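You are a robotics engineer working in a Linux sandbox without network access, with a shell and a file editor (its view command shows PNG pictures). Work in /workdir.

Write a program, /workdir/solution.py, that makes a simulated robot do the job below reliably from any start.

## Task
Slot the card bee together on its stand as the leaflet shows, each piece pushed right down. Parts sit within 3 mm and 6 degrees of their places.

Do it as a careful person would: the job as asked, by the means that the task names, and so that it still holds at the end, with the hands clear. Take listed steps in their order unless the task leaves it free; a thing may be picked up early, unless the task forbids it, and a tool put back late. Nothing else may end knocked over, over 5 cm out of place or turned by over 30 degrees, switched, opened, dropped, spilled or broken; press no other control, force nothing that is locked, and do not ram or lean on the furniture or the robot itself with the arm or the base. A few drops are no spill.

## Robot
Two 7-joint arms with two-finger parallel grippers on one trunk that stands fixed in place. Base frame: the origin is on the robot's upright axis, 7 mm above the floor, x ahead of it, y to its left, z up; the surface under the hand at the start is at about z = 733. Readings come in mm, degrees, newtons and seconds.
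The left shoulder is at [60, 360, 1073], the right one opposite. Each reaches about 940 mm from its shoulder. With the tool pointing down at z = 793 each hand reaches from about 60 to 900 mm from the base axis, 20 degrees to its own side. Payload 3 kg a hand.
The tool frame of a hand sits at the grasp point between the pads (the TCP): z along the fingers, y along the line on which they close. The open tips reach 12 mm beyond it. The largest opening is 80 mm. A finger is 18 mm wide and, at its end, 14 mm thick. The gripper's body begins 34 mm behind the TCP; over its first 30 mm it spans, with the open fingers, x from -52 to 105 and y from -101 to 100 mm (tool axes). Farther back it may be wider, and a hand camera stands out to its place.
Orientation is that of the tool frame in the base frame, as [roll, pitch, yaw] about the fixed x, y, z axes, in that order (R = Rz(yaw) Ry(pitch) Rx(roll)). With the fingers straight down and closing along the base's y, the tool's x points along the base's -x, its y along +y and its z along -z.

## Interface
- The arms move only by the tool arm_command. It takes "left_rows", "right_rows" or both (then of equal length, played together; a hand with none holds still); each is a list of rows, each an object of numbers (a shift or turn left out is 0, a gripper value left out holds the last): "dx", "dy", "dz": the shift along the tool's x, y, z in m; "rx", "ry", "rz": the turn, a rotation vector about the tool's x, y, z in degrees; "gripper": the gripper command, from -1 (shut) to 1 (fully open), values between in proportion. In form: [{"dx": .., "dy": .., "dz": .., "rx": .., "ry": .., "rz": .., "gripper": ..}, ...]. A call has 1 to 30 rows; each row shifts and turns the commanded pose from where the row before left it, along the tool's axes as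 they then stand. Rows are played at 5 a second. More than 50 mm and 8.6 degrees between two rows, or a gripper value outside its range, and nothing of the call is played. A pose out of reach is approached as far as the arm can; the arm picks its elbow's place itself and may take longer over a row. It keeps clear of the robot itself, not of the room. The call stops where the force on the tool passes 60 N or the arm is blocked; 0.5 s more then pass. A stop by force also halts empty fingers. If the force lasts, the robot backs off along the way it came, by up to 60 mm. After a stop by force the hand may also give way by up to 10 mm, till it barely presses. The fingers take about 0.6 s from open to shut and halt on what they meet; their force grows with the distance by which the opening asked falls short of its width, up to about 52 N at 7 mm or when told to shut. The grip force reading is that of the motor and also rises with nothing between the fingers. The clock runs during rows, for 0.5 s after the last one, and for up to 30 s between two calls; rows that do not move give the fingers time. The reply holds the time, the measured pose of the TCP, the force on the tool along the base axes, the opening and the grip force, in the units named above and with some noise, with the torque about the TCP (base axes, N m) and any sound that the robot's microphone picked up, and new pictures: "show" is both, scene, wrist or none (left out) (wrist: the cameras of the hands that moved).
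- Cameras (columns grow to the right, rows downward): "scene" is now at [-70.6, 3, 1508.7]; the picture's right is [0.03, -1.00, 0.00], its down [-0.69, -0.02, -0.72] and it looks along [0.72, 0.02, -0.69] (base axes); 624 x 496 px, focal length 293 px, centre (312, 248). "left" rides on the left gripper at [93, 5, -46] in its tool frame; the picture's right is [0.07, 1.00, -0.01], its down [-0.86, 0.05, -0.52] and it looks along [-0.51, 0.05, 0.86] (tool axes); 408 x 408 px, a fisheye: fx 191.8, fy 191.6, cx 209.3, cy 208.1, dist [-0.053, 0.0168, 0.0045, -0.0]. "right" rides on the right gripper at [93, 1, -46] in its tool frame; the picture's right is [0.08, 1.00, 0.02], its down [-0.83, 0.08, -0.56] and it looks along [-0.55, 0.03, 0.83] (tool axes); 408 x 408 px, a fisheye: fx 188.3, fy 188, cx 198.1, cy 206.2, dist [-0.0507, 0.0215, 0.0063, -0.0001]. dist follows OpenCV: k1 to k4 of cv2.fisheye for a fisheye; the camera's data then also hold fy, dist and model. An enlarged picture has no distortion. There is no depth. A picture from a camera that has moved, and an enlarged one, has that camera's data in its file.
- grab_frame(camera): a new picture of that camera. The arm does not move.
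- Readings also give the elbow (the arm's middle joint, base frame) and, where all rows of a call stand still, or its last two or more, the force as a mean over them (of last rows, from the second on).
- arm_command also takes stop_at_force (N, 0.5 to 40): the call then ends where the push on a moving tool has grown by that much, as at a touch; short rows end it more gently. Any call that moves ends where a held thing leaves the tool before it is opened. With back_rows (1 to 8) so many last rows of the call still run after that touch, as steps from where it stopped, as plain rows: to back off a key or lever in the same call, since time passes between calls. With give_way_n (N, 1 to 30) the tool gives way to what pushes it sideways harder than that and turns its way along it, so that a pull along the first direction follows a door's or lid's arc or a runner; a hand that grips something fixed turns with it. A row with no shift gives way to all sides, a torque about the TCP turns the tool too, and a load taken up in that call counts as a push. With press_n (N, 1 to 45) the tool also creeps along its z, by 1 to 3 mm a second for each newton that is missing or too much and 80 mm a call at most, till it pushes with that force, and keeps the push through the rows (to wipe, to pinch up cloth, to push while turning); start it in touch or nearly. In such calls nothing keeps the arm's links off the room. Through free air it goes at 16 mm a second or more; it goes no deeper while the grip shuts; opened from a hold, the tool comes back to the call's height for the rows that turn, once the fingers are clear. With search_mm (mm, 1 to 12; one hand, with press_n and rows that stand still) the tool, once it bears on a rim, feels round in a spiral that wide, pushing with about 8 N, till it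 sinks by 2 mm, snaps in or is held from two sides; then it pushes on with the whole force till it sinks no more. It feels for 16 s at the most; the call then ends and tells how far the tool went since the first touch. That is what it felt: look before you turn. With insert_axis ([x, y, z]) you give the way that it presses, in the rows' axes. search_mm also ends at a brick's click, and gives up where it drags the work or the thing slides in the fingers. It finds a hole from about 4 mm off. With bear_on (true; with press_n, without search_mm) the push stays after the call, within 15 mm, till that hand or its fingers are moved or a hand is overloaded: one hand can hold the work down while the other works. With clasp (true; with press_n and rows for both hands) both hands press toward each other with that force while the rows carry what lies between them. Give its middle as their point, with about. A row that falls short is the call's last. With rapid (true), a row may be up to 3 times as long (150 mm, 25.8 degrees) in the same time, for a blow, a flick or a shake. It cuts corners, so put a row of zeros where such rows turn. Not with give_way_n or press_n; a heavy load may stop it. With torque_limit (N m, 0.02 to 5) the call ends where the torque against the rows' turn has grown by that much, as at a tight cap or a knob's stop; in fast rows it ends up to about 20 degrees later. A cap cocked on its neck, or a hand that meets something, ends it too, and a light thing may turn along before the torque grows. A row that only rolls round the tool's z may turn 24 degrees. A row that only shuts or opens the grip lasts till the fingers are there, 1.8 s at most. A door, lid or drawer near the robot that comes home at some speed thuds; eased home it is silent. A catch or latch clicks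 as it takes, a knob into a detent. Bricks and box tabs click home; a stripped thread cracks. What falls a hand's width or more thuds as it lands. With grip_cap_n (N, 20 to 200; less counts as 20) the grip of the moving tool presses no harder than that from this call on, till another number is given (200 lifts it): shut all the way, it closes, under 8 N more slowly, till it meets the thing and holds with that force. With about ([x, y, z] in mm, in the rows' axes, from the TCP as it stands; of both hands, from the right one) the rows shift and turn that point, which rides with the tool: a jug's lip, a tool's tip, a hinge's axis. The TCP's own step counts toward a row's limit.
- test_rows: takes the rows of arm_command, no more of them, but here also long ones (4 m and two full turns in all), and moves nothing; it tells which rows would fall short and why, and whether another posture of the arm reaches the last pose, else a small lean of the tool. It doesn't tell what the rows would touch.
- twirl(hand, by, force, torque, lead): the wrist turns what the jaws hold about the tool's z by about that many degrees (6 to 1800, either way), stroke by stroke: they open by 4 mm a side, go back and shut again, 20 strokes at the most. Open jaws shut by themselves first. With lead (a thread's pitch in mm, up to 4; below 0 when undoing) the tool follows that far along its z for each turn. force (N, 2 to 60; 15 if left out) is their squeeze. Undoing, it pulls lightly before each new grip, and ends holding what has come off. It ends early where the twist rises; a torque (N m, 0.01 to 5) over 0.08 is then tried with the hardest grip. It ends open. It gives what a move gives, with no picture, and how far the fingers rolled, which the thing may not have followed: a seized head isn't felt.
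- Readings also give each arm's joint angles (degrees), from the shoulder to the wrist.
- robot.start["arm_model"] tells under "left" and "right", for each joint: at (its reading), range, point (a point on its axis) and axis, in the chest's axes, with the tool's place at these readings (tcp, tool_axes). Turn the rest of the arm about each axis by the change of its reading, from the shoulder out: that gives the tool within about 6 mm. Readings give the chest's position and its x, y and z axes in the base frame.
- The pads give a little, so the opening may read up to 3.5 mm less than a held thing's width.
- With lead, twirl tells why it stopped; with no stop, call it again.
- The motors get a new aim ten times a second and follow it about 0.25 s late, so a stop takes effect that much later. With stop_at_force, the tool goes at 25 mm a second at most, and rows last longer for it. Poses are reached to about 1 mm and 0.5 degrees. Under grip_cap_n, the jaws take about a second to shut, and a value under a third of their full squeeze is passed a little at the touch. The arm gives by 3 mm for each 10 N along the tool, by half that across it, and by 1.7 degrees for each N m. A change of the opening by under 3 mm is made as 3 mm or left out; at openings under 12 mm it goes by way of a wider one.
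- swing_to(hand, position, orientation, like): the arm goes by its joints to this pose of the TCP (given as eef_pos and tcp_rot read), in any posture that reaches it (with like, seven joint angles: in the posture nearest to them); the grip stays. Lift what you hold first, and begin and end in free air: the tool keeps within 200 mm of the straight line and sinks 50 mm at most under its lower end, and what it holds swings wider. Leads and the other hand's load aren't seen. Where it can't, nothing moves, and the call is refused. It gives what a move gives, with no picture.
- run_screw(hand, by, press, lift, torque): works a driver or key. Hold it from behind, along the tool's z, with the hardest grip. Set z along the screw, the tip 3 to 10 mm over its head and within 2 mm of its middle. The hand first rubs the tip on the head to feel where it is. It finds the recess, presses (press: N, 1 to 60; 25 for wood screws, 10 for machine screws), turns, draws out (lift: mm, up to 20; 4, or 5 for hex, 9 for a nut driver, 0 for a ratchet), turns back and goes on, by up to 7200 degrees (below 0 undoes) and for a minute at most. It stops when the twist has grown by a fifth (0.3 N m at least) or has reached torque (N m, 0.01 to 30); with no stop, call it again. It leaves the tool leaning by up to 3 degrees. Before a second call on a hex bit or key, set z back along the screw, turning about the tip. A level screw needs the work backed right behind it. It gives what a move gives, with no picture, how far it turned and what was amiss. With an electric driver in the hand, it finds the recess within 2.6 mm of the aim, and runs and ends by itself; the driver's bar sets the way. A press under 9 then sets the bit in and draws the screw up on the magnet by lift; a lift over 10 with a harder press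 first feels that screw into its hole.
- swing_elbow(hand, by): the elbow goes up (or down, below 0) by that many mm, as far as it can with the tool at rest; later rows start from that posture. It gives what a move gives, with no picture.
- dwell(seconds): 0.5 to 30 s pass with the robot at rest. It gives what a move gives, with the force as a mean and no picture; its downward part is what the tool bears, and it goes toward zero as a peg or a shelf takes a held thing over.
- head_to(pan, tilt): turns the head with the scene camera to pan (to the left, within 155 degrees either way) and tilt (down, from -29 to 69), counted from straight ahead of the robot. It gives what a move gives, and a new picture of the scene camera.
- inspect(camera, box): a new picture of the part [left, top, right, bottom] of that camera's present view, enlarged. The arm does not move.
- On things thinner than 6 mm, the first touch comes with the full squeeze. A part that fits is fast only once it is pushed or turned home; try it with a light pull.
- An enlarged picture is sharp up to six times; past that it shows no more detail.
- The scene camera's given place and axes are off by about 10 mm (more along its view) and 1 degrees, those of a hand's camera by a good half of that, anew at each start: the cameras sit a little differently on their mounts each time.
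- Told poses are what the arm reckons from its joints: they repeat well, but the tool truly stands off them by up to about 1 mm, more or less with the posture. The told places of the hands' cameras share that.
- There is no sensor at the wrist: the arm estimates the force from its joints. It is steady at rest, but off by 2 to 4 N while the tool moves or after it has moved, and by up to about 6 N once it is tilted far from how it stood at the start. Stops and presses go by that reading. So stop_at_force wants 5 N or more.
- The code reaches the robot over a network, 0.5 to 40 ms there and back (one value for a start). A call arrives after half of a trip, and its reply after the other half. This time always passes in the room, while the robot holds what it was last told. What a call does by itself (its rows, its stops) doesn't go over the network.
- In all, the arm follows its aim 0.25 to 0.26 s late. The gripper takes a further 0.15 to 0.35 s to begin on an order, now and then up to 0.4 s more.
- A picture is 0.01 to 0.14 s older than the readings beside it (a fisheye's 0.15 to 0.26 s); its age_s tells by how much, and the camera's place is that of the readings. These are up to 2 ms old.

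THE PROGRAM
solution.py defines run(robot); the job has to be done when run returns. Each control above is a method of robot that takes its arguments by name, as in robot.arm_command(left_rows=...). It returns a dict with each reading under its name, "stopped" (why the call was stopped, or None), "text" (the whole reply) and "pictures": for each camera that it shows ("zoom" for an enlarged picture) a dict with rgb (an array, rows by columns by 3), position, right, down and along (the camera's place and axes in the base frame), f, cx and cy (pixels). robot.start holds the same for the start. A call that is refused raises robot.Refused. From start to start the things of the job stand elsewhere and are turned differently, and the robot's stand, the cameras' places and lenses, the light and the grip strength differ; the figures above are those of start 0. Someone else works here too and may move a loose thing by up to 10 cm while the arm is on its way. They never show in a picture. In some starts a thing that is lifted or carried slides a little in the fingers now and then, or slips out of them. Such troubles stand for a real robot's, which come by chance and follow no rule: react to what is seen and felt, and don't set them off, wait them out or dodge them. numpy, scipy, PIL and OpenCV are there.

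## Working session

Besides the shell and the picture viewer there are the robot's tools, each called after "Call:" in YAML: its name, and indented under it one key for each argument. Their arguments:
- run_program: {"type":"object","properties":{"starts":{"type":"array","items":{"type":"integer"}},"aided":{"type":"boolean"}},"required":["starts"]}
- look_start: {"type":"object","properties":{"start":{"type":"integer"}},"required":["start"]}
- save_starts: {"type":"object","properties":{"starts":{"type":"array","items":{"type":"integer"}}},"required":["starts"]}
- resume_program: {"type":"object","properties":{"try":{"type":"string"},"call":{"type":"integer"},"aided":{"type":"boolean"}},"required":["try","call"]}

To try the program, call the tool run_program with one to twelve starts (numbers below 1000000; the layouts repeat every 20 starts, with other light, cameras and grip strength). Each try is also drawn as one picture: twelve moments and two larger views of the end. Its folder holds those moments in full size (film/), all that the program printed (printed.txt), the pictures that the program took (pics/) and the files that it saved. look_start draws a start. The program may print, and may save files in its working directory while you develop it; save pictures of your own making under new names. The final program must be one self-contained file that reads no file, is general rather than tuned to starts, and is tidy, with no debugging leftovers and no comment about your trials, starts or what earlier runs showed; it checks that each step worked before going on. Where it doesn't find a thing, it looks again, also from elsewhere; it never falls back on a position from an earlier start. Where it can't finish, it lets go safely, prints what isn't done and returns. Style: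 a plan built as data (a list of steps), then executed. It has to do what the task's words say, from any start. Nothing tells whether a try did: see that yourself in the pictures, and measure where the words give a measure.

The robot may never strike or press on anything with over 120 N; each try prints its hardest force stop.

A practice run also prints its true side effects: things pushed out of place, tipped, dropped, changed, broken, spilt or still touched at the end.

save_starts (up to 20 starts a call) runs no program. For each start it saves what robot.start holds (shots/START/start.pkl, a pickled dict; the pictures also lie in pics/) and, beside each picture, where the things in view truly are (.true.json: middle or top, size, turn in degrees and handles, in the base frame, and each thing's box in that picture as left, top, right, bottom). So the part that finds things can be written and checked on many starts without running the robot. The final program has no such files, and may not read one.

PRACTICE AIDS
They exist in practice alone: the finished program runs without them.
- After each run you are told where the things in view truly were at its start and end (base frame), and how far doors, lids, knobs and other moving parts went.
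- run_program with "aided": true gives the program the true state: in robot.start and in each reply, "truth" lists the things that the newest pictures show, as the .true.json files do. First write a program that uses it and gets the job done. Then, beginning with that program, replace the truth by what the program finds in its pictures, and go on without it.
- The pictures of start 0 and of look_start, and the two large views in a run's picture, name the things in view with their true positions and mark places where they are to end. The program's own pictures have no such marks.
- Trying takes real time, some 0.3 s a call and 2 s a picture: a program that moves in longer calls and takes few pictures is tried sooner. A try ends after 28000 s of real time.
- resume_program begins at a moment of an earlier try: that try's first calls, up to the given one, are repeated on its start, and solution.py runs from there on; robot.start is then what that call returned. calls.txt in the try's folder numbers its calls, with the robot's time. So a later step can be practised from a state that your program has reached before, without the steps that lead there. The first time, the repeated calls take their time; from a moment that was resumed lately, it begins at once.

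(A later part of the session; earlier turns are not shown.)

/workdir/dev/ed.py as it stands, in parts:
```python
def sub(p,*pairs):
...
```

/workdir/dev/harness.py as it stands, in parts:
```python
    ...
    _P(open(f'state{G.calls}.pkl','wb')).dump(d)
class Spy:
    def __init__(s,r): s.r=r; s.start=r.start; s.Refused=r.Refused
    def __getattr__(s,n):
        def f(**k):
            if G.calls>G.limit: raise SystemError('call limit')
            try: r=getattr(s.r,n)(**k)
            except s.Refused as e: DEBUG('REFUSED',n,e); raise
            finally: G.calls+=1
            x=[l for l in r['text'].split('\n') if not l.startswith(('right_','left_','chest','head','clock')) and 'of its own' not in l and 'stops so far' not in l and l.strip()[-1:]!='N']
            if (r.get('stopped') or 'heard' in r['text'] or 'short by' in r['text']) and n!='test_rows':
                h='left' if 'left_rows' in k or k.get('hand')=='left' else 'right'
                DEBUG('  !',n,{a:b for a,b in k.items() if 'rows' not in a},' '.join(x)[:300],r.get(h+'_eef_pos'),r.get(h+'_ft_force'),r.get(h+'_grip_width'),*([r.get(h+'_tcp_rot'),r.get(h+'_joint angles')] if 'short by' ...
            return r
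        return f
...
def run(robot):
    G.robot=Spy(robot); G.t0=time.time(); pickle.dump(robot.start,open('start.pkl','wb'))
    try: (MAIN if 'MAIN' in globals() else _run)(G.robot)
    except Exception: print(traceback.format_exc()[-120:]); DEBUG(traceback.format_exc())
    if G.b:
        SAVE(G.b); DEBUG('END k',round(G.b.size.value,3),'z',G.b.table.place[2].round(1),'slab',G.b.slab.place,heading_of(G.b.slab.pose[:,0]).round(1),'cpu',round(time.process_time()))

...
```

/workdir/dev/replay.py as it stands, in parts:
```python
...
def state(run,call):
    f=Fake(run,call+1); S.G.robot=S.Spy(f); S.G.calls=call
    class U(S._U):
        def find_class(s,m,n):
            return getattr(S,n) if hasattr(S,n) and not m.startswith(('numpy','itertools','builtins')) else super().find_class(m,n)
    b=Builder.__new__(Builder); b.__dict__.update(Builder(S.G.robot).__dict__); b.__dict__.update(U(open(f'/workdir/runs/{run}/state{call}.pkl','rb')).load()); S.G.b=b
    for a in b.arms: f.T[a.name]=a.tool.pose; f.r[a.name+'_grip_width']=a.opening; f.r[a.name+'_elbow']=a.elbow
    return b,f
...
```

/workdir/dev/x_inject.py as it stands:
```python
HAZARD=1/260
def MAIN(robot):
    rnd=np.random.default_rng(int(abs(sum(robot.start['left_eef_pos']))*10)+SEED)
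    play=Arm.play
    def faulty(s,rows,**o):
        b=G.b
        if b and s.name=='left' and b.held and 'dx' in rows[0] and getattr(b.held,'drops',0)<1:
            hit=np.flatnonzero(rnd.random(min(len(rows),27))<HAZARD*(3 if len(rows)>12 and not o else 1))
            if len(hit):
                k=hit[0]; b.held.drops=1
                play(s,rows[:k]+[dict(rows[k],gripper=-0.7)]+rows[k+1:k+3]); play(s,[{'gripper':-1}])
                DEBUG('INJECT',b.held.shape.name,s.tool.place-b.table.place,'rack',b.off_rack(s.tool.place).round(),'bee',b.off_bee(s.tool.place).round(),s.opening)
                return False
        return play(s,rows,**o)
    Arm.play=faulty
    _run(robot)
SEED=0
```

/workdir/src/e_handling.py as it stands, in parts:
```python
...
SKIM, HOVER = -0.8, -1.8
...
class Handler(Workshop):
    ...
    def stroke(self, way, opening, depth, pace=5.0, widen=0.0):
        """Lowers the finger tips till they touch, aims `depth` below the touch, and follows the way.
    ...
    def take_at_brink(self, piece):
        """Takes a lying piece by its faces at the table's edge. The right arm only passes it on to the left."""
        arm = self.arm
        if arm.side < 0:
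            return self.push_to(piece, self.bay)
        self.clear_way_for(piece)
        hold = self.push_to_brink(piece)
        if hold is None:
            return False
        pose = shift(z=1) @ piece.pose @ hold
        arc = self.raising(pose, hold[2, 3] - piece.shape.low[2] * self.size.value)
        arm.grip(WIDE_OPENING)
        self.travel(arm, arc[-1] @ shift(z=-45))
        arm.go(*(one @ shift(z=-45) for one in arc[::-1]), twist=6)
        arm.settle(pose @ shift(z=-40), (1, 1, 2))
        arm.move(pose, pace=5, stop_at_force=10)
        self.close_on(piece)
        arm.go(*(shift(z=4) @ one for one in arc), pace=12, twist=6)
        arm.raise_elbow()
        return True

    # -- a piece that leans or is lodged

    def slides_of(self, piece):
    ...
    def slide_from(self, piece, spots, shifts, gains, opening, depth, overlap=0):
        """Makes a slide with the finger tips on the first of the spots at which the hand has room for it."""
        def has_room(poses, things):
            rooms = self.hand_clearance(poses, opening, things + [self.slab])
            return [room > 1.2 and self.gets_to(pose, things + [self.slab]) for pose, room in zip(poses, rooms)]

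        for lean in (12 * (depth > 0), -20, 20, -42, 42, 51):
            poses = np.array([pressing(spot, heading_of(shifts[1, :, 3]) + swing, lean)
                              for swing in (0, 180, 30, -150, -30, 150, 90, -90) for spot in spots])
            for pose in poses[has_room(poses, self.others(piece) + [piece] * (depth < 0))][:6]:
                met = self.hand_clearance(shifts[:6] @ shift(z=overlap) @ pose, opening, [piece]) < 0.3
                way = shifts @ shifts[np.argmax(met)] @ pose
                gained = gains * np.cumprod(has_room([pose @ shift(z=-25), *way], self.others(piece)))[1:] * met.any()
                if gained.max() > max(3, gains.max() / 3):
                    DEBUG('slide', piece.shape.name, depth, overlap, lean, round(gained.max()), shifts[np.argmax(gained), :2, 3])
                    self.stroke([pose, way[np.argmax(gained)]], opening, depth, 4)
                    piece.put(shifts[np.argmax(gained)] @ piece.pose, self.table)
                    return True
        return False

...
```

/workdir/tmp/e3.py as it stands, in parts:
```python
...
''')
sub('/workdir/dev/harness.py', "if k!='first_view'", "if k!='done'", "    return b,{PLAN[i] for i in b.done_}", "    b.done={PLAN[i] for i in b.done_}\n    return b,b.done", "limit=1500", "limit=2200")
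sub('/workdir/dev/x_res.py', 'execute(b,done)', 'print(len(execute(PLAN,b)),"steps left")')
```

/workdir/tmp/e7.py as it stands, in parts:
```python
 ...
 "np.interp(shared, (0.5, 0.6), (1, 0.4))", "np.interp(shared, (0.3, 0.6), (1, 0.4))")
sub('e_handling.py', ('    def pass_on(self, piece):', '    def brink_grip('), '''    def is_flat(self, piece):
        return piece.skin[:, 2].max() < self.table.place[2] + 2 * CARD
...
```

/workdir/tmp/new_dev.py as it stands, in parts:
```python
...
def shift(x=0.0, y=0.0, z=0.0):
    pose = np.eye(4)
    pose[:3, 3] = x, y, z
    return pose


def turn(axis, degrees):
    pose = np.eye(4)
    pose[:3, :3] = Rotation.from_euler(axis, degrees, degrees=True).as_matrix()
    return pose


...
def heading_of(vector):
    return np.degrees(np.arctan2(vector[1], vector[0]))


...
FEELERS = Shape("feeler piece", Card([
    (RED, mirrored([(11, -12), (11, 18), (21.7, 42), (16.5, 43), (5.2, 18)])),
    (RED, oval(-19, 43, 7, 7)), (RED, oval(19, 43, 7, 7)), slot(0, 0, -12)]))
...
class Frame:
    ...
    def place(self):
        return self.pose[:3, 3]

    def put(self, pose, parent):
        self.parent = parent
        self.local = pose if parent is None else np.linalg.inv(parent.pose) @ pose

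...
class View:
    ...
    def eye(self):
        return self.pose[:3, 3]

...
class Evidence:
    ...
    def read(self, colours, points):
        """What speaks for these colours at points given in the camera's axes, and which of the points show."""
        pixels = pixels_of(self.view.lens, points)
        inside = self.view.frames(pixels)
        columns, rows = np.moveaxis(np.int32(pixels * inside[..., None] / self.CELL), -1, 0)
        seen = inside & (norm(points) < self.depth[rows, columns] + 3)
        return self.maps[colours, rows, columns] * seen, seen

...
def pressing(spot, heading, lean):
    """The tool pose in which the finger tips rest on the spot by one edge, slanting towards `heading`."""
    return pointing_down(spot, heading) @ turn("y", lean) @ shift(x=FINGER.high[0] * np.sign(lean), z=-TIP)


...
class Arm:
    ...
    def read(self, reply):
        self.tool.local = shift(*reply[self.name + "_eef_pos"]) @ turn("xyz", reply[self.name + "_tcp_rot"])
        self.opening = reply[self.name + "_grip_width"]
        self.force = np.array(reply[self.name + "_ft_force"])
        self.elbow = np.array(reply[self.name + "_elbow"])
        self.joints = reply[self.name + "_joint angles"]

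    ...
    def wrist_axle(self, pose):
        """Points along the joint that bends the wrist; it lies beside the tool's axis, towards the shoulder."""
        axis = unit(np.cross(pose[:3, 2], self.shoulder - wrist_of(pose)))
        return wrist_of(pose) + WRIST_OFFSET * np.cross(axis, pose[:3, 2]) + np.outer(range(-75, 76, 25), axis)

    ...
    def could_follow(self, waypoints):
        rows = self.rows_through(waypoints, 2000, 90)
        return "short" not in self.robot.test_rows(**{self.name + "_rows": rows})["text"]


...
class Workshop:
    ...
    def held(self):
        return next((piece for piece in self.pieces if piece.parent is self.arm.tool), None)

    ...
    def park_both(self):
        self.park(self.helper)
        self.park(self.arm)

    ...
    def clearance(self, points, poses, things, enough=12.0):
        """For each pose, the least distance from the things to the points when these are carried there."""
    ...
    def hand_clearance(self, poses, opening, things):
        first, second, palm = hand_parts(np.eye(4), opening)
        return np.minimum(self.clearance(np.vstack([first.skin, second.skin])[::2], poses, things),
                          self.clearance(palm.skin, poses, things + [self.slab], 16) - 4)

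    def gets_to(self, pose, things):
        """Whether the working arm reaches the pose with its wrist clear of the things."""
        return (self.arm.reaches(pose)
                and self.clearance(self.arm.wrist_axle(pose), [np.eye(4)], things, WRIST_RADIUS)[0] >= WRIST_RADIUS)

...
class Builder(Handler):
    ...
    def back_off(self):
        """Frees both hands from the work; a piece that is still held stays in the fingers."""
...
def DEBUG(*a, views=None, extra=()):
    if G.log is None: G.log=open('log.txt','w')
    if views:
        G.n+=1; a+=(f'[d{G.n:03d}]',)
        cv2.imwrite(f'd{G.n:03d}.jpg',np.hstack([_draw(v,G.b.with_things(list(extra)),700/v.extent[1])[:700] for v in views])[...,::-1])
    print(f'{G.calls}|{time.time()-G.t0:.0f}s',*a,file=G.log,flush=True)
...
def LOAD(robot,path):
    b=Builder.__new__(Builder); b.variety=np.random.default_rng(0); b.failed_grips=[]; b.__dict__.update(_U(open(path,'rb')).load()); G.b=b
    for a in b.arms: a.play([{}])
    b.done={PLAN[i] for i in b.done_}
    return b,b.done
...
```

View /workdir/pics/m1.png

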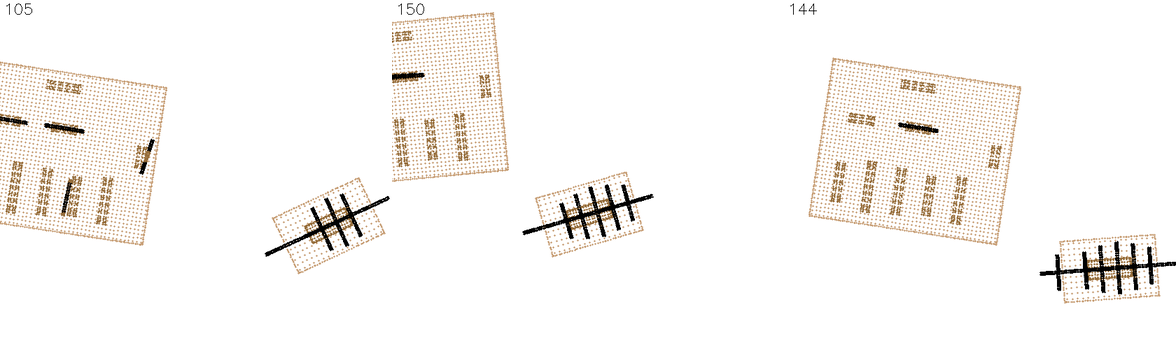

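```bash
cd /workdir && python - <<'EOF'
exec(open('dev/ed.py').read())
sub('e_handling.py',
'''                if gained.max() > max(3, gains.max() / 3):
''','''                if gained.max() > max(3, gains.max() / 3) and self.arm.could_follow(
                        [shift(z=200) @ pose, pose, way[np.argmax(gained)]]):
''')
EOF
cat > dev/x_lean.py <<'EOF'
def MAIN(robot):
    b,done=LOAD(robot,'/workdir/runs/088_start1103/state65.pkl')
    b.park_both()
    for arm,xy in ((b.arm,(440,430)),(b.arm,(460,0)),(b.helper,(690,-380))):
        b.arm,b.helper=arm,[a for a in b.arms if a is not arm][0]
        b.park_both()
        spot=np.r_[xy,b.table.place[2]+1.5]
        for rel in (0,40,-40,80,-80,130,-130,180):
            pose=pressing(spot,heading_of(spot-arm.shoulder)+rel,51)
            ok=b.gets_to(pose,b.things+[b.slab]) and b.hand_clearance([pose],6,b.things)[0]>1.2
            cf=ok and arm.could_follow([shift(z=200)@pose,pose])
            DEBUG('LEAN',arm.name,xy,rel,ok,cf,round(arm.wrist_axle(pose)[:,2].min()-b.table.place[2]))
            if cf:
                try: b.stroke([pose,shift(10)@pose],6,HOVER,4)
                except Trouble as t: DEBUG('TROUBLE',t); b.back_off()
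EOF
sh dev/mk.sh dev/x_lean.py; cat > /tmp/t.py <<'EOF'
exec(open('/workdir/dev/replay.py').read())
b,f=state('088_start1103',173); b.stand.local=shift(3,-2)@b.stand.local
P=shift(674.3,23.2,794)@turn('xyz',[179.4,-43.1,47.5])
for k in (0,10,20,30,40,50):
    p=P@shift(z=-k); print(k,b.clearance(b.helper.wrist_axle(p),[np.eye(4)],b.things,100),b.hand_clearance([p],28,b.things))
P=shift(639.5,-9.4,823.6)@turn('xyz',[-179.7,-42,46.9])
for k in (0,14,28,42,56):
    p=P@shift(z=k); print(k,p[:3,3],b.clearance(b.helper.wrist_axle(p),[np.eye(4)],b.things,100))
EOF
python /tmp/t.py 2>/dev/null
```

```text
0 [29.4] [12.]
10 [36.7] [12.]
20 [45.3] [12.]
30 [55.5] [12.]
40 [65.] [12.]
50 [76.3] [12.]
0 [639.5  -9.4 823.6] [79.4]
14 [645.8  -2.5 813.2] [65.]
28 [652.2   4.4 802.8] [49.3]
42 [658.5  11.3 792.4] [35.3]
56 [664.9  18.2 782. ] [22.4]
```

Call:
resume_program:
  try: "088_start1103"
  call: 65

```text
start 1103: the program ran to its end; ended at 342 s after 108 calls; force stops 0; side effects: none; picture: runs/094_start1103/film.png
truly, at the start (base frame, mm): bee stand middle [666.0, -46.0, 747.0], turned -93.0 degrees; card bee body middle [720.0, 214.0, 782.0], turned -92.0 degrees; small black card disc middle [572.0, 315.0, 763.0], turned 99.0 degrees; yellow card disc middle [582.0, 218.0, 770.0], turned 92.0 degrees; large black card disc middle [579.0, 250.0, 773.0], turned 84.0 degrees; yellow card disc middle [585.0, 141.0, 770.0], turned 87.0 degrees; small black card disc middle [587.0, 165.0, 763.0], turned 97.0 degrees; card wing middle [673.0, 289.0, 779.0], turned -88.0 degrees; card wing middle [676.0, 207.0, 779.0], turned -88.0 degrees; card feeler piece middle [655.0, 93.0, 769.0], turned 92.0 degrees; bee parts rack middle [642.0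, 206.0, 743.0], turned -88.0 degrees
truly, at the end (base frame, mm): bee stand middle [529.0, -150.0, 747.0], turned -65.0 degrees; card bee body middle [720.0, 214.0, 782.0], turned -92.0 degrees; small black card disc middle [572.0, 315.0, 763.0], turned 99.0 degrees; yellow card disc middle [582.0, 218.0, 770.0], turned 92.0 degrees; large black card disc middle [579.0, 250.0, 773.0], turned 84.0 degrees; yellow card disc middle [585.0, 141.0, 770.0], turned 87.0 degrees; small black card disc middle [587.0, 165.0, 763.0], turned 97.0 degrees; card wing middle [673.0, 289.0, 779.0], turned -88.0 degrees; card wing middle [676.0, 207.0, 779.0], turned -88.0 degrees; card feeler piece middle [655.0, 93.0, 769.0], turned 92.0 degrees; thumb nut middle [845.0, -457.0, 1369.0], turned -87.0 degrees; thumb nut middle [848.0, -511.0, 1369.0], turned -87.0 degrees; top plate middle [841.0, -329.0, 1377.0], turned -87.0 degrees; crimper parts board middle [923.0, -395.0, 1372.0], turned -87.0 degrees
```

```bash
cd /workdir && cut -c1-260 runs/094_start1103/log.txt | grep -v straighten
```

```text
4|2s LEAN left (440, 430) 0 False False 217
4|2s LEAN left (440, 430) 40 False False 110
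4|2s LEAN left (440, 430) -40 False False 110
5|2s LEAN left (440, 430) 80 True True 131
10|9s   ! arm_command {'stop_at_force': 6} left joints allow a turn about the tool's z of: [190.0, -130.0] stopped in row 23 (left hand): the force on the tool changed by as much as was asked; the commanded pose now lies on the row's line, as far along as the 
11|9s stroke left [440.  427.  749.8] 90 51 6 -3.9 [0.3 0.2 0.7] [-1.4 -1.6 -1.3]
14|11s LEAN left (440, 430) -80 True True 131
18|18s   ! arm_command {'stop_at_force': 6} left joints allow a turn about the tool's z of: [220.0, -100.0] stopped in row 22 (left hand): the force on the tool changed by as much as was asked; the commanded pose now lies on the row's line, as far along as the
19|19s stroke left [438.9 432.8 749.8] -70 51 6 -3.9 [-0.2  0.1 -0.5] [-3.5 -3.5 -1.6]
22|20s LEAN left (440, 430) 130 True True 170
26|25s   ! arm_command {'stop_at_force': 6} left joints allow a turn about the tool's z of: [210.0, -190.0] stopped in row 21 (left hand): the force on the tool changed by as much as was asked; the commanded pose now lies on the row's line, as far along as the
27|26s stroke left [442.3 428.1 749.8] 140 51 6 -3.6 [0.  0.2 0.2] [-1.8 -0.9 -1.5]
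30|27s LEAN left (440, 430) -130 True True 170
34|32s   ! arm_command {'stop_at_force': 6} left joints allow a turn about the tool's z of: [280.0, -120.0] stopped in row 20 (left hand): the force on the tool changed by as much as was asked; the commanded pose now lies on the row's line, as far along as the
35|33s stroke left [441.5 432.6 749.8] -120 51 6 -3.9 [ 1.  -0.5  0.4] [-1.7 -1.  -2.7]
38|34s LEAN left (440, 430) 180 True True 217
42|39s   ! arm_command {'stop_at_force': 6} left joints allow a turn about the tool's z of: [250.0, -160.0] stopped in row 21 (left hand): the force on the tool changed by as much as was asked; the commanded pose now lies on the row's line, as far along as the
43|39s stroke left [443.  430.5 749.8] -170 51 6 -3.9 [ 0.2 -0.3 -0. ] [-1.6 -0.7 -2.5]
48|43s LEAN left (460, 0) 0 True False 81
49|43s LEAN left (460, 0) 40 True True 89
54|49s   ! arm_command {'stop_at_force': 6} left joints allow a turn about the tool's z of: [70.0, -280.0] stopped in row 22 (left hand): the force on the tool changed by as much as was asked; the commanded pose now lies on the row's line, as far along as the 
55|50s stroke left [457.    0.1 749.8] -2 51 6 -3.5 [ 0.2 -0.7  0.6] [-1.9  0.5 -0.1]
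57|51s LEAN left (460, 0) -40 False False 89
58|51s LEAN left (460, 0) 80 True True 118
63|58s   ! arm_command {'stop_at_force': 6} left joints allow a turn about the tool's z of: [180.0, -220.0] stopped in row 22 (left hand): the force on the tool changed by as much as was asked; the commanded pose now lies on the row's line, as far along as the
64|59s stroke left [457.6  -1.9 749.8] 38 51 6 -3.9 [ 0.2  0.2 -0.2] [-2.8 -1.9 -0.8]
67|60s LEAN left (460, 0) -80 True True 118
72|67s   ! arm_command {'stop_at_force': 6} left joints allow a turn about the tool's z of: [310.0, -90.0] stopped in row 22 (left hand): the force on the tool changed by as much as was asked; the commanded pose now lies on the row's line, as far along as the 
73|68s stroke left [461.6   2.6 749.8] -122 51 6 -3.6 [-0.2  0.  -0.1] [-1.6 -3.  -1.5]
75|69s LEAN left (460, 0) 130 False False 162
75|69s LEAN left (460, 0) -130 False False 162
75|69s LEAN left (460, 0) 180 False False 217
78|72s LEAN right (690, -380) 0 True True 81
82|78s   ! arm_command {} right hand out of reach, approached as far as the arm can: row 2 (row 2: joint 6 at its end (1 is at the shoulder); short by 31.0 mm and 1.0 degrees) right joints allow a turn about the tool's z of: [310.0, -30.0] [610.5, -377.0, 960.
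82|78s TROUBLE the right arm fell short of its aim
84|79s LEAN right (690, -380) 40 False False 83
85|79s LEAN right (690, -380) -40 True True 83
90|85s   ! arm_command {'stop_at_force': 6} right joints allow a turn about the tool's z of: [140.0, -270.0] stopped in row 23 (right hand): the force on the tool changed by as much as was asked; the commanded pose now lies on the row's line, as far along as t
91|86s stroke right [ 687.7 -378.   749.8] -42 51 6 -3.4 [-0.2 -0.7  0.5] [-3.2  4.2 -1.8]
94|87s LEAN right (690, -380) 80 True True 113
100|95s   ! arm_command {'stop_at_force': 6} right joints allow a turn about the tool's z of: [80.0, -310.0] stopped in row 19 (right hand): the force on the tool changed by as much as was asked; the commanded pose now lies on the row's line, as far along as t
101|95s stroke right [ 689.4 -383.   749.8] 78 51 6 -2.9 [ 0.4 -0.2  0.9] [-3.5  1.1  0.9]
104|97s LEAN right (690, -380) -80 True False 113
105|97s LEAN right (690, -380) 130 True True 158
106|98s TROUBLE the right arm did not get to its aim
108|98s LEAN right (690, -380) -130 True False 158
108|98s LEAN right (690, -380) 180 False False 217
108|98s END k 0.96 z 733.0 slab [230.6 811.2 733. ] 2.5 cpu 1
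```

```bash
cd /workdir && python - <<'EOF'
exec(open('dev/ed.py').read())
sub('e_handling.py',
('                if gained.max() > max(3, gains.max() / 3) and','                    return True\n        return False\n\n    def shove_clear'),
'''                best, above = np.argmax(gained), shift(z=160) @ pose @ shift(z=-100)
                if gained[best] > max(3, gains.max() / 3) and self.arm.could_follow([above, pose, way[best]]):
                    DEBUG('slide', piece.shape.name, round(depth, 1), overlap, lean, round(gained.max()), shifts[best, :2, 3])
                    self.stroke([pose, way[best]], opening, depth, 4)
                    piece.put(shifts[best] @ piece.pose, self.table)
''')
sub('/workdir/dev/x_inject.py',"HAZARD*(3 if","HAZARD*(8 if b.held.shape is FEELERS else 1.5)*(3 if")
sub('/workdir/dev/harness.py',"raise SystemError('call limit')","raise Limit()","class Spy:","class Limit(BaseException): pass\nclass Spy:",
"    except Exception: print(traceback","    except Limit: print('call limit')\n    except Exception: print(traceback")
EOF
sh dev/mk.sh dev/x_inject.py
```

```text
(no output)
```

Call:
run_program:
  starts: [1103,1107,1102,1106,1100,1104]

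```text
start 1103: the program ran to its end; ended at 2064 s after 1301 calls; force stops 0; side effects: none; picture: runs/095_start1103/film.png
truly, at the start (base frame, mm): bee stand middle [666.0, -46.0, 747.0], turned -93.0 degrees; card bee body middle [720.0, 214.0, 782.0], turned -92.0 degrees; small black card disc middle [572.0, 315.0, 763.0], turned 99.0 degrees; yellow card disc middle [582.0, 218.0, 770.0], turned 92.0 degrees; large black card disc middle [579.0, 250.0, 773.0], turned 84.0 degrees; yellow card disc middle [585.0, 141.0, 770.0], turned 87.0 degrees; small black card disc middle [587.0, 165.0, 763.0], turned 97.0 degrees; card wing middle [673.0, 289.0, 779.0], turned -88.0 degrees; card wing middle [676.0, 207.0, 779.0], turned -88.0 degrees; card feeler piece middle [655.0, 93.0, 769.0], turned 92.0 degrees; bee parts rack middle [642.0, 206.0, 743.0], turned -88.0 degrees
truly, at the end (base frame, mm): bee stand middle [518.0, -163.0, 747.0], turned -51.0 degrees; card bee body middle [517.0, -163.0, 787.0], turned -51.0 degrees; small black card disc middle [496.0, -137.0, 805.0], turned -51.0 degrees; yellow card disc middle [511.0, -155.0, 806.0], turned 129.0 degrees; large black card disc middle [525.0, -172.0, 806.0], turned -52.0 degrees; yellow card disc middle [540.0, -191.0, 806.0], turned 129.0 degrees; small black card disc middle [555.0, -208.0, 805.0], turned -51.0 degrees; card wing middle [512.0, -182.0, 852.0], turned -52.0 degrees; card wing middle [538.0, -162.0, 852.0], turned -52.0 degrees; card feeler piece middle [472.0, -107.0, 834.0], turned -52.0 degrees
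body into the stand: the left arm was stopped on its way
large disc onto the middle: the left arm was stopped on its way
front small disc: the small black disc slipped out of the fingers
rear small disc: the left arm was stopped on its way
rear small disc: the left arm was stopped on its way
feelers onto the head: the left arm was stopped on its way
far wing: the left arm was stopped on its way

start 1107: the program ran to its end; ended at 2278 s after 1428 calls; force stops 0; side effects: none; picture: runs/095_start1107/film.png
truly, at the start (base frame, mm): bee stand middle [651.0, -301.0, 751.0], turned -99.0 degrees; card bee body middle [758.0, 7.0, 789.0], turned -94.0 degrees; small black card disc middle [598.0, 120.0, 769.0], turned 86.0 degrees; yellow card disc middle [591.0, 23.0, 776.0], turned 86.0 degrees; large black card disc middle [594.0, 72.0, 780.0], turned 86.0 degrees; yellow card disc middle [584.0, -73.0, 776.0], turned 86.0 degrees; small black card disc middle [585.0, -34.0, 769.0], turned 83.0 degrees; card wing middle [700.0, 91.0, 786.0], turned -94.0 degrees; card wing middle [693.0, 0.0, 786.0], turned -94.0 degrees; card feeler piece middle [659.0, -114.0, 775.0], turned 90.0 degrees; bee parts rack middle [656.0, 3.0, 746.0], turned -94.0 degrees
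truly, at the end (base frame, mm): bee stand middle [471.0, -188.0, 751.0], turned -65.0 degrees; card bee body middle [470.0, -187.0, 796.0], turned -66.0 degrees; small black card disc middle [497.0, -247.0, 816.0], turned -66.0 degrees; yellow card disc middle [465.0, -177.0, 816.0], turned 114.0 degrees; large black card disc middle [476.0, -200.0, 817.0], turned -66.0 degrees; yellow card disc middle [486.0, -223.0, 816.0], turned 114.0 degrees; small black card disc middle [455.0, -153.0, 816.0], turned 114.0 degrees; card wing middle [459.0, -208.0, 867.0], turned 115.0 degrees; card wing middle [492.0, -192.0, 867.0], turned -65.0 degrees; card feeler piece middle [437.0, -114.0, 847.0], turned 114.0 degrees
large disc onto the middle: the left arm was stopped on its way
large disc onto the middle: the left arm fell short of its aim
front small disc: the left arm was stopped on its way
feelers onto the head: the left arm was stopped on its way
far wing: the left arm was stopped on its way

start 1102: the program ran to its end; ended at 1872 s after 881 calls; force stops 0; side effects: none; picture: runs/095_start1102/film.png
truly, at the start (base frame, mm): bee stand middle [724.0, -182.0, 755.0], turned -76.0 degrees; card bee body middle [858.0, 87.0, 789.0], turned -105.0 degrees; small black card disc middle [734.0, 222.0, 771.0], turned 72.0 degrees; yellow card disc middle [707.0, 139.0, 777.0], turned 72.0 degrees; large black card disc middle [721.0, 180.0, 781.0], turned 72.0 degrees; yellow card disc middle [688.0, 65.0, 777.0], turned 66.0 degrees; small black card disc middle [692.0, 110.0, 771.0], turned 62.0 degrees; card wing middle [817.0, 174.0, 786.0], turned -108.0 degrees; card wing middle [791.0, 97.0, 786.0], turned -108.0 degrees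; card feeler piece middle [744.0, 3.0, 777.0], turned 69.0 degrees; bee parts rack middle [759.0, 107.0, 751.0], turned -108.0 degrees; bee leaflet middle [994.0, -174.0, 872.0], turned -94.0 degrees
truly, at the end (base frame, mm): bee stand middle [591.0, -90.0, 755.0], turned -65.0 degrees; card bee body middle [590.0, -90.0, 795.0], turned -65.0 degrees; small black card disc middle [675.0, 362.0, 771.0], turned 72.0 degrees; yellow card disc middle [648.0, 279.0, 777.0], turned 72.0 degrees; large black card disc middle [574.0, 297.0, 746.0], turned 162.0 degrees; yellow card disc middle [629.0, 205.0, 777.0], turned 66.0 degrees; small black card disc middle [633.0, 251.0, 771.0], turned 62.0 degrees; card wing middle [757.0, 315.0, 786.0], turned -108.0 degrees; card wing middle [732.0, 237.0, 786.0], turned -108.0 degrees; card feeler piece middle [684.0, 143.0, 777.0], turned 69.0 degrees
large disc onto the middle: the left arm was stopped on its way
large disc onto the middle: the left arm fell short of its aim
large disc onto the middle: the left arm fell short of its aim
large disc onto the middle: the left arm fell short of its aim
large disc onto the middle: the left arm fell short of its aim
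large disc onto the middle: the left arm fell short of its aim
large disc onto the middle: the left arm fell short of its aim
large disc onto the middle: the left arm fell short of its aim
large disc onto the middle: the left arm fell short of its aim
large disc onto the middle: the left arm fell short of its aim
large disc onto the middle: the left arm fell short of its aim
large disc onto the middle: the left arm fell short of its aim
large disc onto the middle: the left arm fell short of its aim
large disc onto the middle: the left arm fell short of its aim
large disc onto the middle: the left arm fell short of its aim
Not done: large disc onto the middle; front yellow disc; rear yellow disc; front small disc; rear small disc; feelers onto the head; check what the wings will cover; far wing; near wing; slide the rack back; check the whole bee

start 1106: the program ran to its end; ended at 2370 s after 1275 calls; force stops 0; side effects: bee rib2 on the floor; picture: runs/095_start1106/film.png
truly, at the start (base frame, mm): bee stand middle [757.0, -151.0, 753.0], turned -99.0 degrees; card bee body middle [847.0, 178.0, 789.0], turned -79.0 degrees; small black card disc middle [661.0, 232.0, 770.0], turned 105.0 degrees; yellow card disc middle [684.0, 144.0, 776.0], turned 105.0 degrees; large black card disc middle [664.0, 198.0, 780.0], turned 109.0 degrees; yellow card disc middle [707.0, 57.0, 776.0], turned 105.0 degrees; small black card disc middle [695.0, 100.0, 770.0], turned 105.0 degrees; card wing middle [760.0, 237.0, 786.0], turned -75.0 degrees; card wing middle [782.0, 154.0, 786.0], turned -75.0 degrees; card feeler piece middle [787.0, 33.0, 776.0], turned -75.0 degrees; bee parts rack middle [748.0, 145.0, 749.0], turned -75.0 degrees
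truly, at the end (base frame, mm): bee stand middle [610.0, -60.0, 753.0], turned -65.0 degrees; card bee body middle [610.0, -59.0, 795.0], turned -65.0 degrees; small black card disc middle [620.0, 410.0, 770.0], turned 103.0 degrees; yellow card disc middle [640.0, 321.0, 776.0], turned 103.0 degrees; large black card disc middle [257.0, 239.0, -2.0], turned 1.0 degrees; yellow card disc middle [660.0, 233.0, 776.0], turned 103.0 degrees; small black card disc middle [650.0, 277.0, 770.0], turned 103.0 degrees; card wing middle [719.0, 412.0, 786.0], turned -77.0 degrees; card wing middle [738.0, 329.0, 786.0], turned -77.0 degrees; card feeler piece middle [740.0, 207.0, 776.0], turned -77.0 degrees; bee parts rack middle [704.0, 321.0, 749.0], turned -77.0 degrees
large disc onto the middle: the left arm was stopped on its way
large disc onto the middle: the left arm was stopped on its way
large disc onto the middle: the large black disc was not found
large disc onto the middle: the large black disc was not found
large disc onto the middle: the large black disc was not found
large disc onto the middle: there is no room for the fingers at the large black disc
large disc onto the middle: the large black disc was not found
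large disc onto the middle: the large black disc was not found
large disc onto the middle: the large black disc was not found
large disc onto the middle: the large black disc was not found
large disc onto the middle: the large black disc was not found
large disc onto the middle: the large black disc was not found
large disc onto the middle: the large black disc was not found
large disc onto the middle: the large black disc was not found
large disc onto the middle: the large black disc was not found
Not done: large disc onto the middle; front yellow disc; rear yellow disc; front small disc; rear small disc; feelers onto the head; check what the wings will cover; far wing; near wing; slide the rack back; check the whole bee

start 1100: the program ran to its end; ended at 2875 s after 1742 calls; force stops 0; side effects: none; picture: runs/095_start1100/film.png
truly, at the start (base frame, mm): bee stand middle [772.0, -199.0, 748.0], turned -87.0 degrees; card bee body middle [773.0, 155.0, 782.0], turned -80.0 degrees; small black card disc middle [597.0, 191.0, 764.0], turned 106.0 degrees; yellow card disc middle [620.0, 110.0, 770.0], turned 106.0 degrees; large black card disc middle [608.0, 150.0, 774.0], turned 106.0 degrees; yellow card disc middle [643.0, 28.0, 770.0], turned 106.0 degrees; small black card disc middle [638.0, 57.0, 764.0], turned 113.0 degrees; card wing middle [690.0, 198.0, 779.0], turned -74.0 degrees; card wing middle [711.0, 121.0, 779.0], turned -74.0 degrees; card feeler piece middle [717.0, 16.0, 770.0], turned -79.0 degrees; bee parts rack middle [679.0, 112.0, 744.0], turned -74.0 degrees
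truly, at the end (base frame, mm): bee stand middle [495.0, -192.0, 748.0], turned -65.0 degrees; card bee body middle [495.0, -191.0, 788.0], turned -65.0 degrees; small black card disc middle [481.0, -161.0, 805.0], turned -65.0 degrees; yellow card disc middle [491.0, -182.0, 806.0], turned -65.0 degrees; large black card disc middle [500.0, -202.0, 806.0], turned 115.0 degrees; yellow card disc middle [509.0, -223.0, 806.0], turned 115.0 degrees; small black card disc middle [519.0, -243.0, 805.0], turned -65.0 degrees; card wing middle [514.0, -196.0, 851.0], turned 116.0 degrees; card wing middle [486.0, -209.0, 851.0], turned 115.0 degrees; card feeler piece middle [465.0, -127.0, 833.0], turned 115.0 degrees
large disc onto the middle: the left arm was stopped on its way
front yellow disc: the left arm was stopped on its way
front yellow disc: the left arm was stopped on its way
rear yellow disc: the yellow disc did not slide along
feelers onto the head: the left arm was stopped on its way
far wing: the left arm was stopped on its way
far wing: the left arm was stopped on its way

start 1104: the program ran to its end; ended at 3764 s after 2201 calls; force stops 0; side effects: none; picture: runs/095_start1104/film.png
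truly, at the start (base frame, mm): bee stand middle [653.0, -367.0, 753.0], turned -61.0 degrees; card bee body middle [825.0, -108.0, 789.0], turned -105.0 degrees; small black card disc middle [663.0, 2.0, 770.0], turned 84.0 degrees; yellow card disc middle [654.0, -88.0, 777.0], turned 84.0 degrees; large black card disc middle [656.0, -34.0, 781.0], turned 83.0 degrees; yellow card disc middle [645.0, -179.0, 777.0], turned 84.0 degrees; small black card disc middle [649.0, -134.0, 770.0], turned -95.0 degrees; card wing middle [758.0, -27.0, 786.0], turned -96.0 degrees; card wing middle [750.0, -113.0, 786.0], turned -96.0 degrees; card feeler piece middle [709.0, -244.0, 776.0], turned 65.0 degrees; bee parts rack middle [715.0, -110.0, 749.0], turned -96.0 degrees
truly, at the end (base frame, mm): bee stand middle [490.0, -182.0, 753.0], turned -65.0 degrees; card bee body middle [489.0, -181.0, 795.0], turned -64.0 degrees; small black card disc middle [474.0, -149.0, 815.0], turned 116.0 degrees; yellow card disc middle [484.0, -171.0, 815.0], turned -64.0 degrees; large black card disc middle [495.0, -193.0, 815.0], turned -64.0 degrees; yellow card disc middle [505.0, -215.0, 815.0], turned 116.0 degrees; small black card disc middle [516.0, -237.0, 814.0], turned 115.0 degrees; card wing middle [719.0, 247.0, 786.0], turned -95.0 degrees; card wing middle [714.0, 161.0, 786.0], turned -95.0 degrees; card feeler piece middle [396.0, 540.0, 738.0], turned -19.0 degrees
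large disc onto the middle: the left arm was stopped on its way
front yellow disc: the left arm was stopped on its way
front yellow disc: the left arm was stopped on its way
front small disc: the left arm was stopped on its way
rear small disc: the left arm was stopped on its way
feelers onto the head: the left arm fell short of its aim
feelers onto the head: the feeler piece does not come free
feelers onto the head: the left arm was stopped on its way
call limit
```

```bash
cd /workdir; grep -E "INJECT|seek|slide|short by|TROUBLE" runs/095_start1102/log.txt | sed 's/left joints allow[^]]*]//' | cut -c1-330 | head -14; echo; grep -E "INJECT|seek|slide|short by|TROUBLE|thud|push |left the tool" runs/095_start1106/log.txt | sed 's/left joints allow[^]]*]//; s/  */ /g' | cut -c1-150 | head -32; grep -h -B2 "short by" runs/095_start110[47]/log.txt | sed 's/left joints allow[^]]*]//' | cut -c1-330 | head -12
```

```text
46|149s slide [-60 140   0] (True, True, True, 2)
147|369s INJECT large black disc [547.6 292.6 100.5] rack 46.0 bee 278.0 0.0
147|369s TROUBLE the left arm was stopped on its way
190|416s seek large black disc [576.  296.  751.9] [572.6 297.7 747.5] [-0.14, 0.04, 0.99] 0.8235170841217041 [d014]
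196|461s slide large black disc -1.8 0.0 42 16 [-36.2  40.1]
199|465s   ! arm_command {} left hand out of reach, approached as far as the arm can: row 4 (row 4: joint 6 at its end (1 is at the shoulder); short by 31.0 mm and 0.0 degrees)  [533.8, 277.0, 905.7] [2.3, -2.5, 0.4] 25.7 [-179.8, -42.0, -17.7] [-22.7, 12.1, 28.3, 160.8, -7.2, -32.7, -187.1]
199|465s TROUBLE the left arm fell short of its aim
242|519s seek large black disc [576.  296.  751.9] [572.5 297.2 747.6] [-0.13, 0.03, 0.99] 0.7988623380661011 [d018]
248|564s slide large black disc -1.8 0.0 42 14 [-53.4 -27.3]
252|569s   ! arm_command {} left hand out of reach, approached as far as the arm can: row 4 (row 4: joint 6 at its end (1 is at the shoulder); short by 25.0 mm and 1.0 degrees)  [547.4, 328.3, 900.1] [1.6, -3.1, -1.4] 25.4 [179.5, -41.4, -2.7] [6.5, 12.1, -2.9, 159.4, -0.6, -32.8, -178.4]
252|569s TROUBLE the left arm fell short of its aim
294|617s seek large black disc [576.  296.  751.9] [572.4 297.7 747.5] [-0.14, 0.04, 0.99] 0.801982045173645 [d022]
300|659s slide large black disc -1.8 0.0 42 14 [-53.4 -27.3]
304|664s   ! arm_command {} left hand out of reach, approached as far as the arm can: row 4 (row 4: joint 6 at its end (1 is at the shoulder); short by 25.0 mm and 1.0 degrees)  [546.0, 330.0, 899.3] [0.5, -1.1, 1.4] 25.9 [-179.9, -41.4, -3.1] [8.2, 12.1, -4.5, 159.6, -0.3, -33.0, -178.6]

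46|136s slide [-40 180 0] (True, True, True, 3)
145|399s INJECT large black disc [599.2 99.7 102.3] rack 61.0 bee 47.0 0.0
145|399s TROUBLE the left arm was stopped on its way
189|454s seek large black disc [584. 80. 740.9] [586.3 80.6 738.9] [-0.0, 0.0, 1.0] 0.7734054923057556 [d014]
202|471s push large black disc [586.3 80.6 739.4] [542.3 90. 739.4] 35
219|497s push large black disc [541.6 87.4 739.4] [497.6 78. 739.4] 35
236|517s push large black disc [495.6 80.5 739.4] [518.1 119.5 739.4] -80
258|541s push large black disc [519.9 109.6 739.4] [469.9 196.2 739.4] 0
273|559s push large black disc [472.2 194.4 739.4] [461.8 293.8 739.4] -100
298|590s push large black disc [458.8 289.1 739.4] [485.9 547.6 739.4] -42
317|617s push large black disc [482.9 542.7 739.4] [490.5 694.7 739.4] -2
333|637s push large black disc [491.5 696. 739.4] [432.3 707.4 739.4] -8
348|653s push large black disc [432.2 708.5 739.4] [420.7 710.9 739.4] -3
377|690s ! arm_command {} stopped in row 13 (left hand): the held thing left the tool; the commanded pose is now the measured one [491.9, 409.3, 850.8
377|690s TROUBLE the left arm was stopped on its way
379|692s ! arm_command {} heard: thud, thud [492.2, 409.2, 896.0] [0.1, 0.5, -1.9] 0.0
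420|742s seek large black disc [ 632. -128. 740.9] [617.7 -97.2 731.1] [0.13, 0.11, 0.98] 0.13406575526389367 [d029]
429|763s seek large black disc [492.1 409.4 757.9] [515.9 400.5 771.1] [0.73, 0.43, 0.53] 0.04224426671862602 [d030]
440|783s seek large black disc [624. 160. 740.9] [650.5 194.1 738.2] [0.09, -0.22, 0.97] 0.04911474381577281 [d031]
451|809s seek large black disc [696. 176. 740.9] [682.2 208.1 739. ] [0.09, -0.01, 1.0] 0.1642349041385978 [d032]
454|815s TROUBLE the large black disc was not found
491|862s seek large black disc [ 648. -120. 740.9] [635.3 -98.5 735.4] [0.28, -0.24, 0.93] 0.04704674021781197 [d036]
500|883s seek large black disc [492.1 409.4 757.9] [463.6 389.8 749. ] [0.83, -0.29, 0.47] 0.02650371864438057 [d037]
510|904s seek large black disc [600. -16. 804.9] [492.1 409.4 811. ] [0.77, -0.64, 0.0] 0.0 [d038]
519|924s seek large black disc [632. -80. 812.9] [492.1 409.4 811. ] [0.77, -0.64, 0.0] 0.0 [d039]
522|929s TROUBLE the large black disc was not found
558|967s seek large black disc [648. 280. 764.9] [491.7 409.4 809.2] [0.75, -0.66, 0.02] 0.001277244882658124 [d043]
567|984s seek large black disc [492.1 409.4 757.9] [472.1 413.8 762.5] [0.78, 0.09, 0.62] 0.012210789052827417 [d044]
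578|1002s seek large black disc [360. 112. 740.9] [492.1 409.4 811. ] [0.77, -0.64, 0.0] 0.0 [d045]
587|1021s seek large black disc [ 640. -112. 820.9] [492.1 409.4 811. ] [0.77, -0.64, 0.0] 0.0 [d046]
590|1025s TROUBLE the large black disc was not found
627|1068s seek large black disc [ 696. -104. 740.9] [638.1 -91.1 732.7] [-0.0, 0.0, 1.0] 0.1977265914523065 [d050]
```

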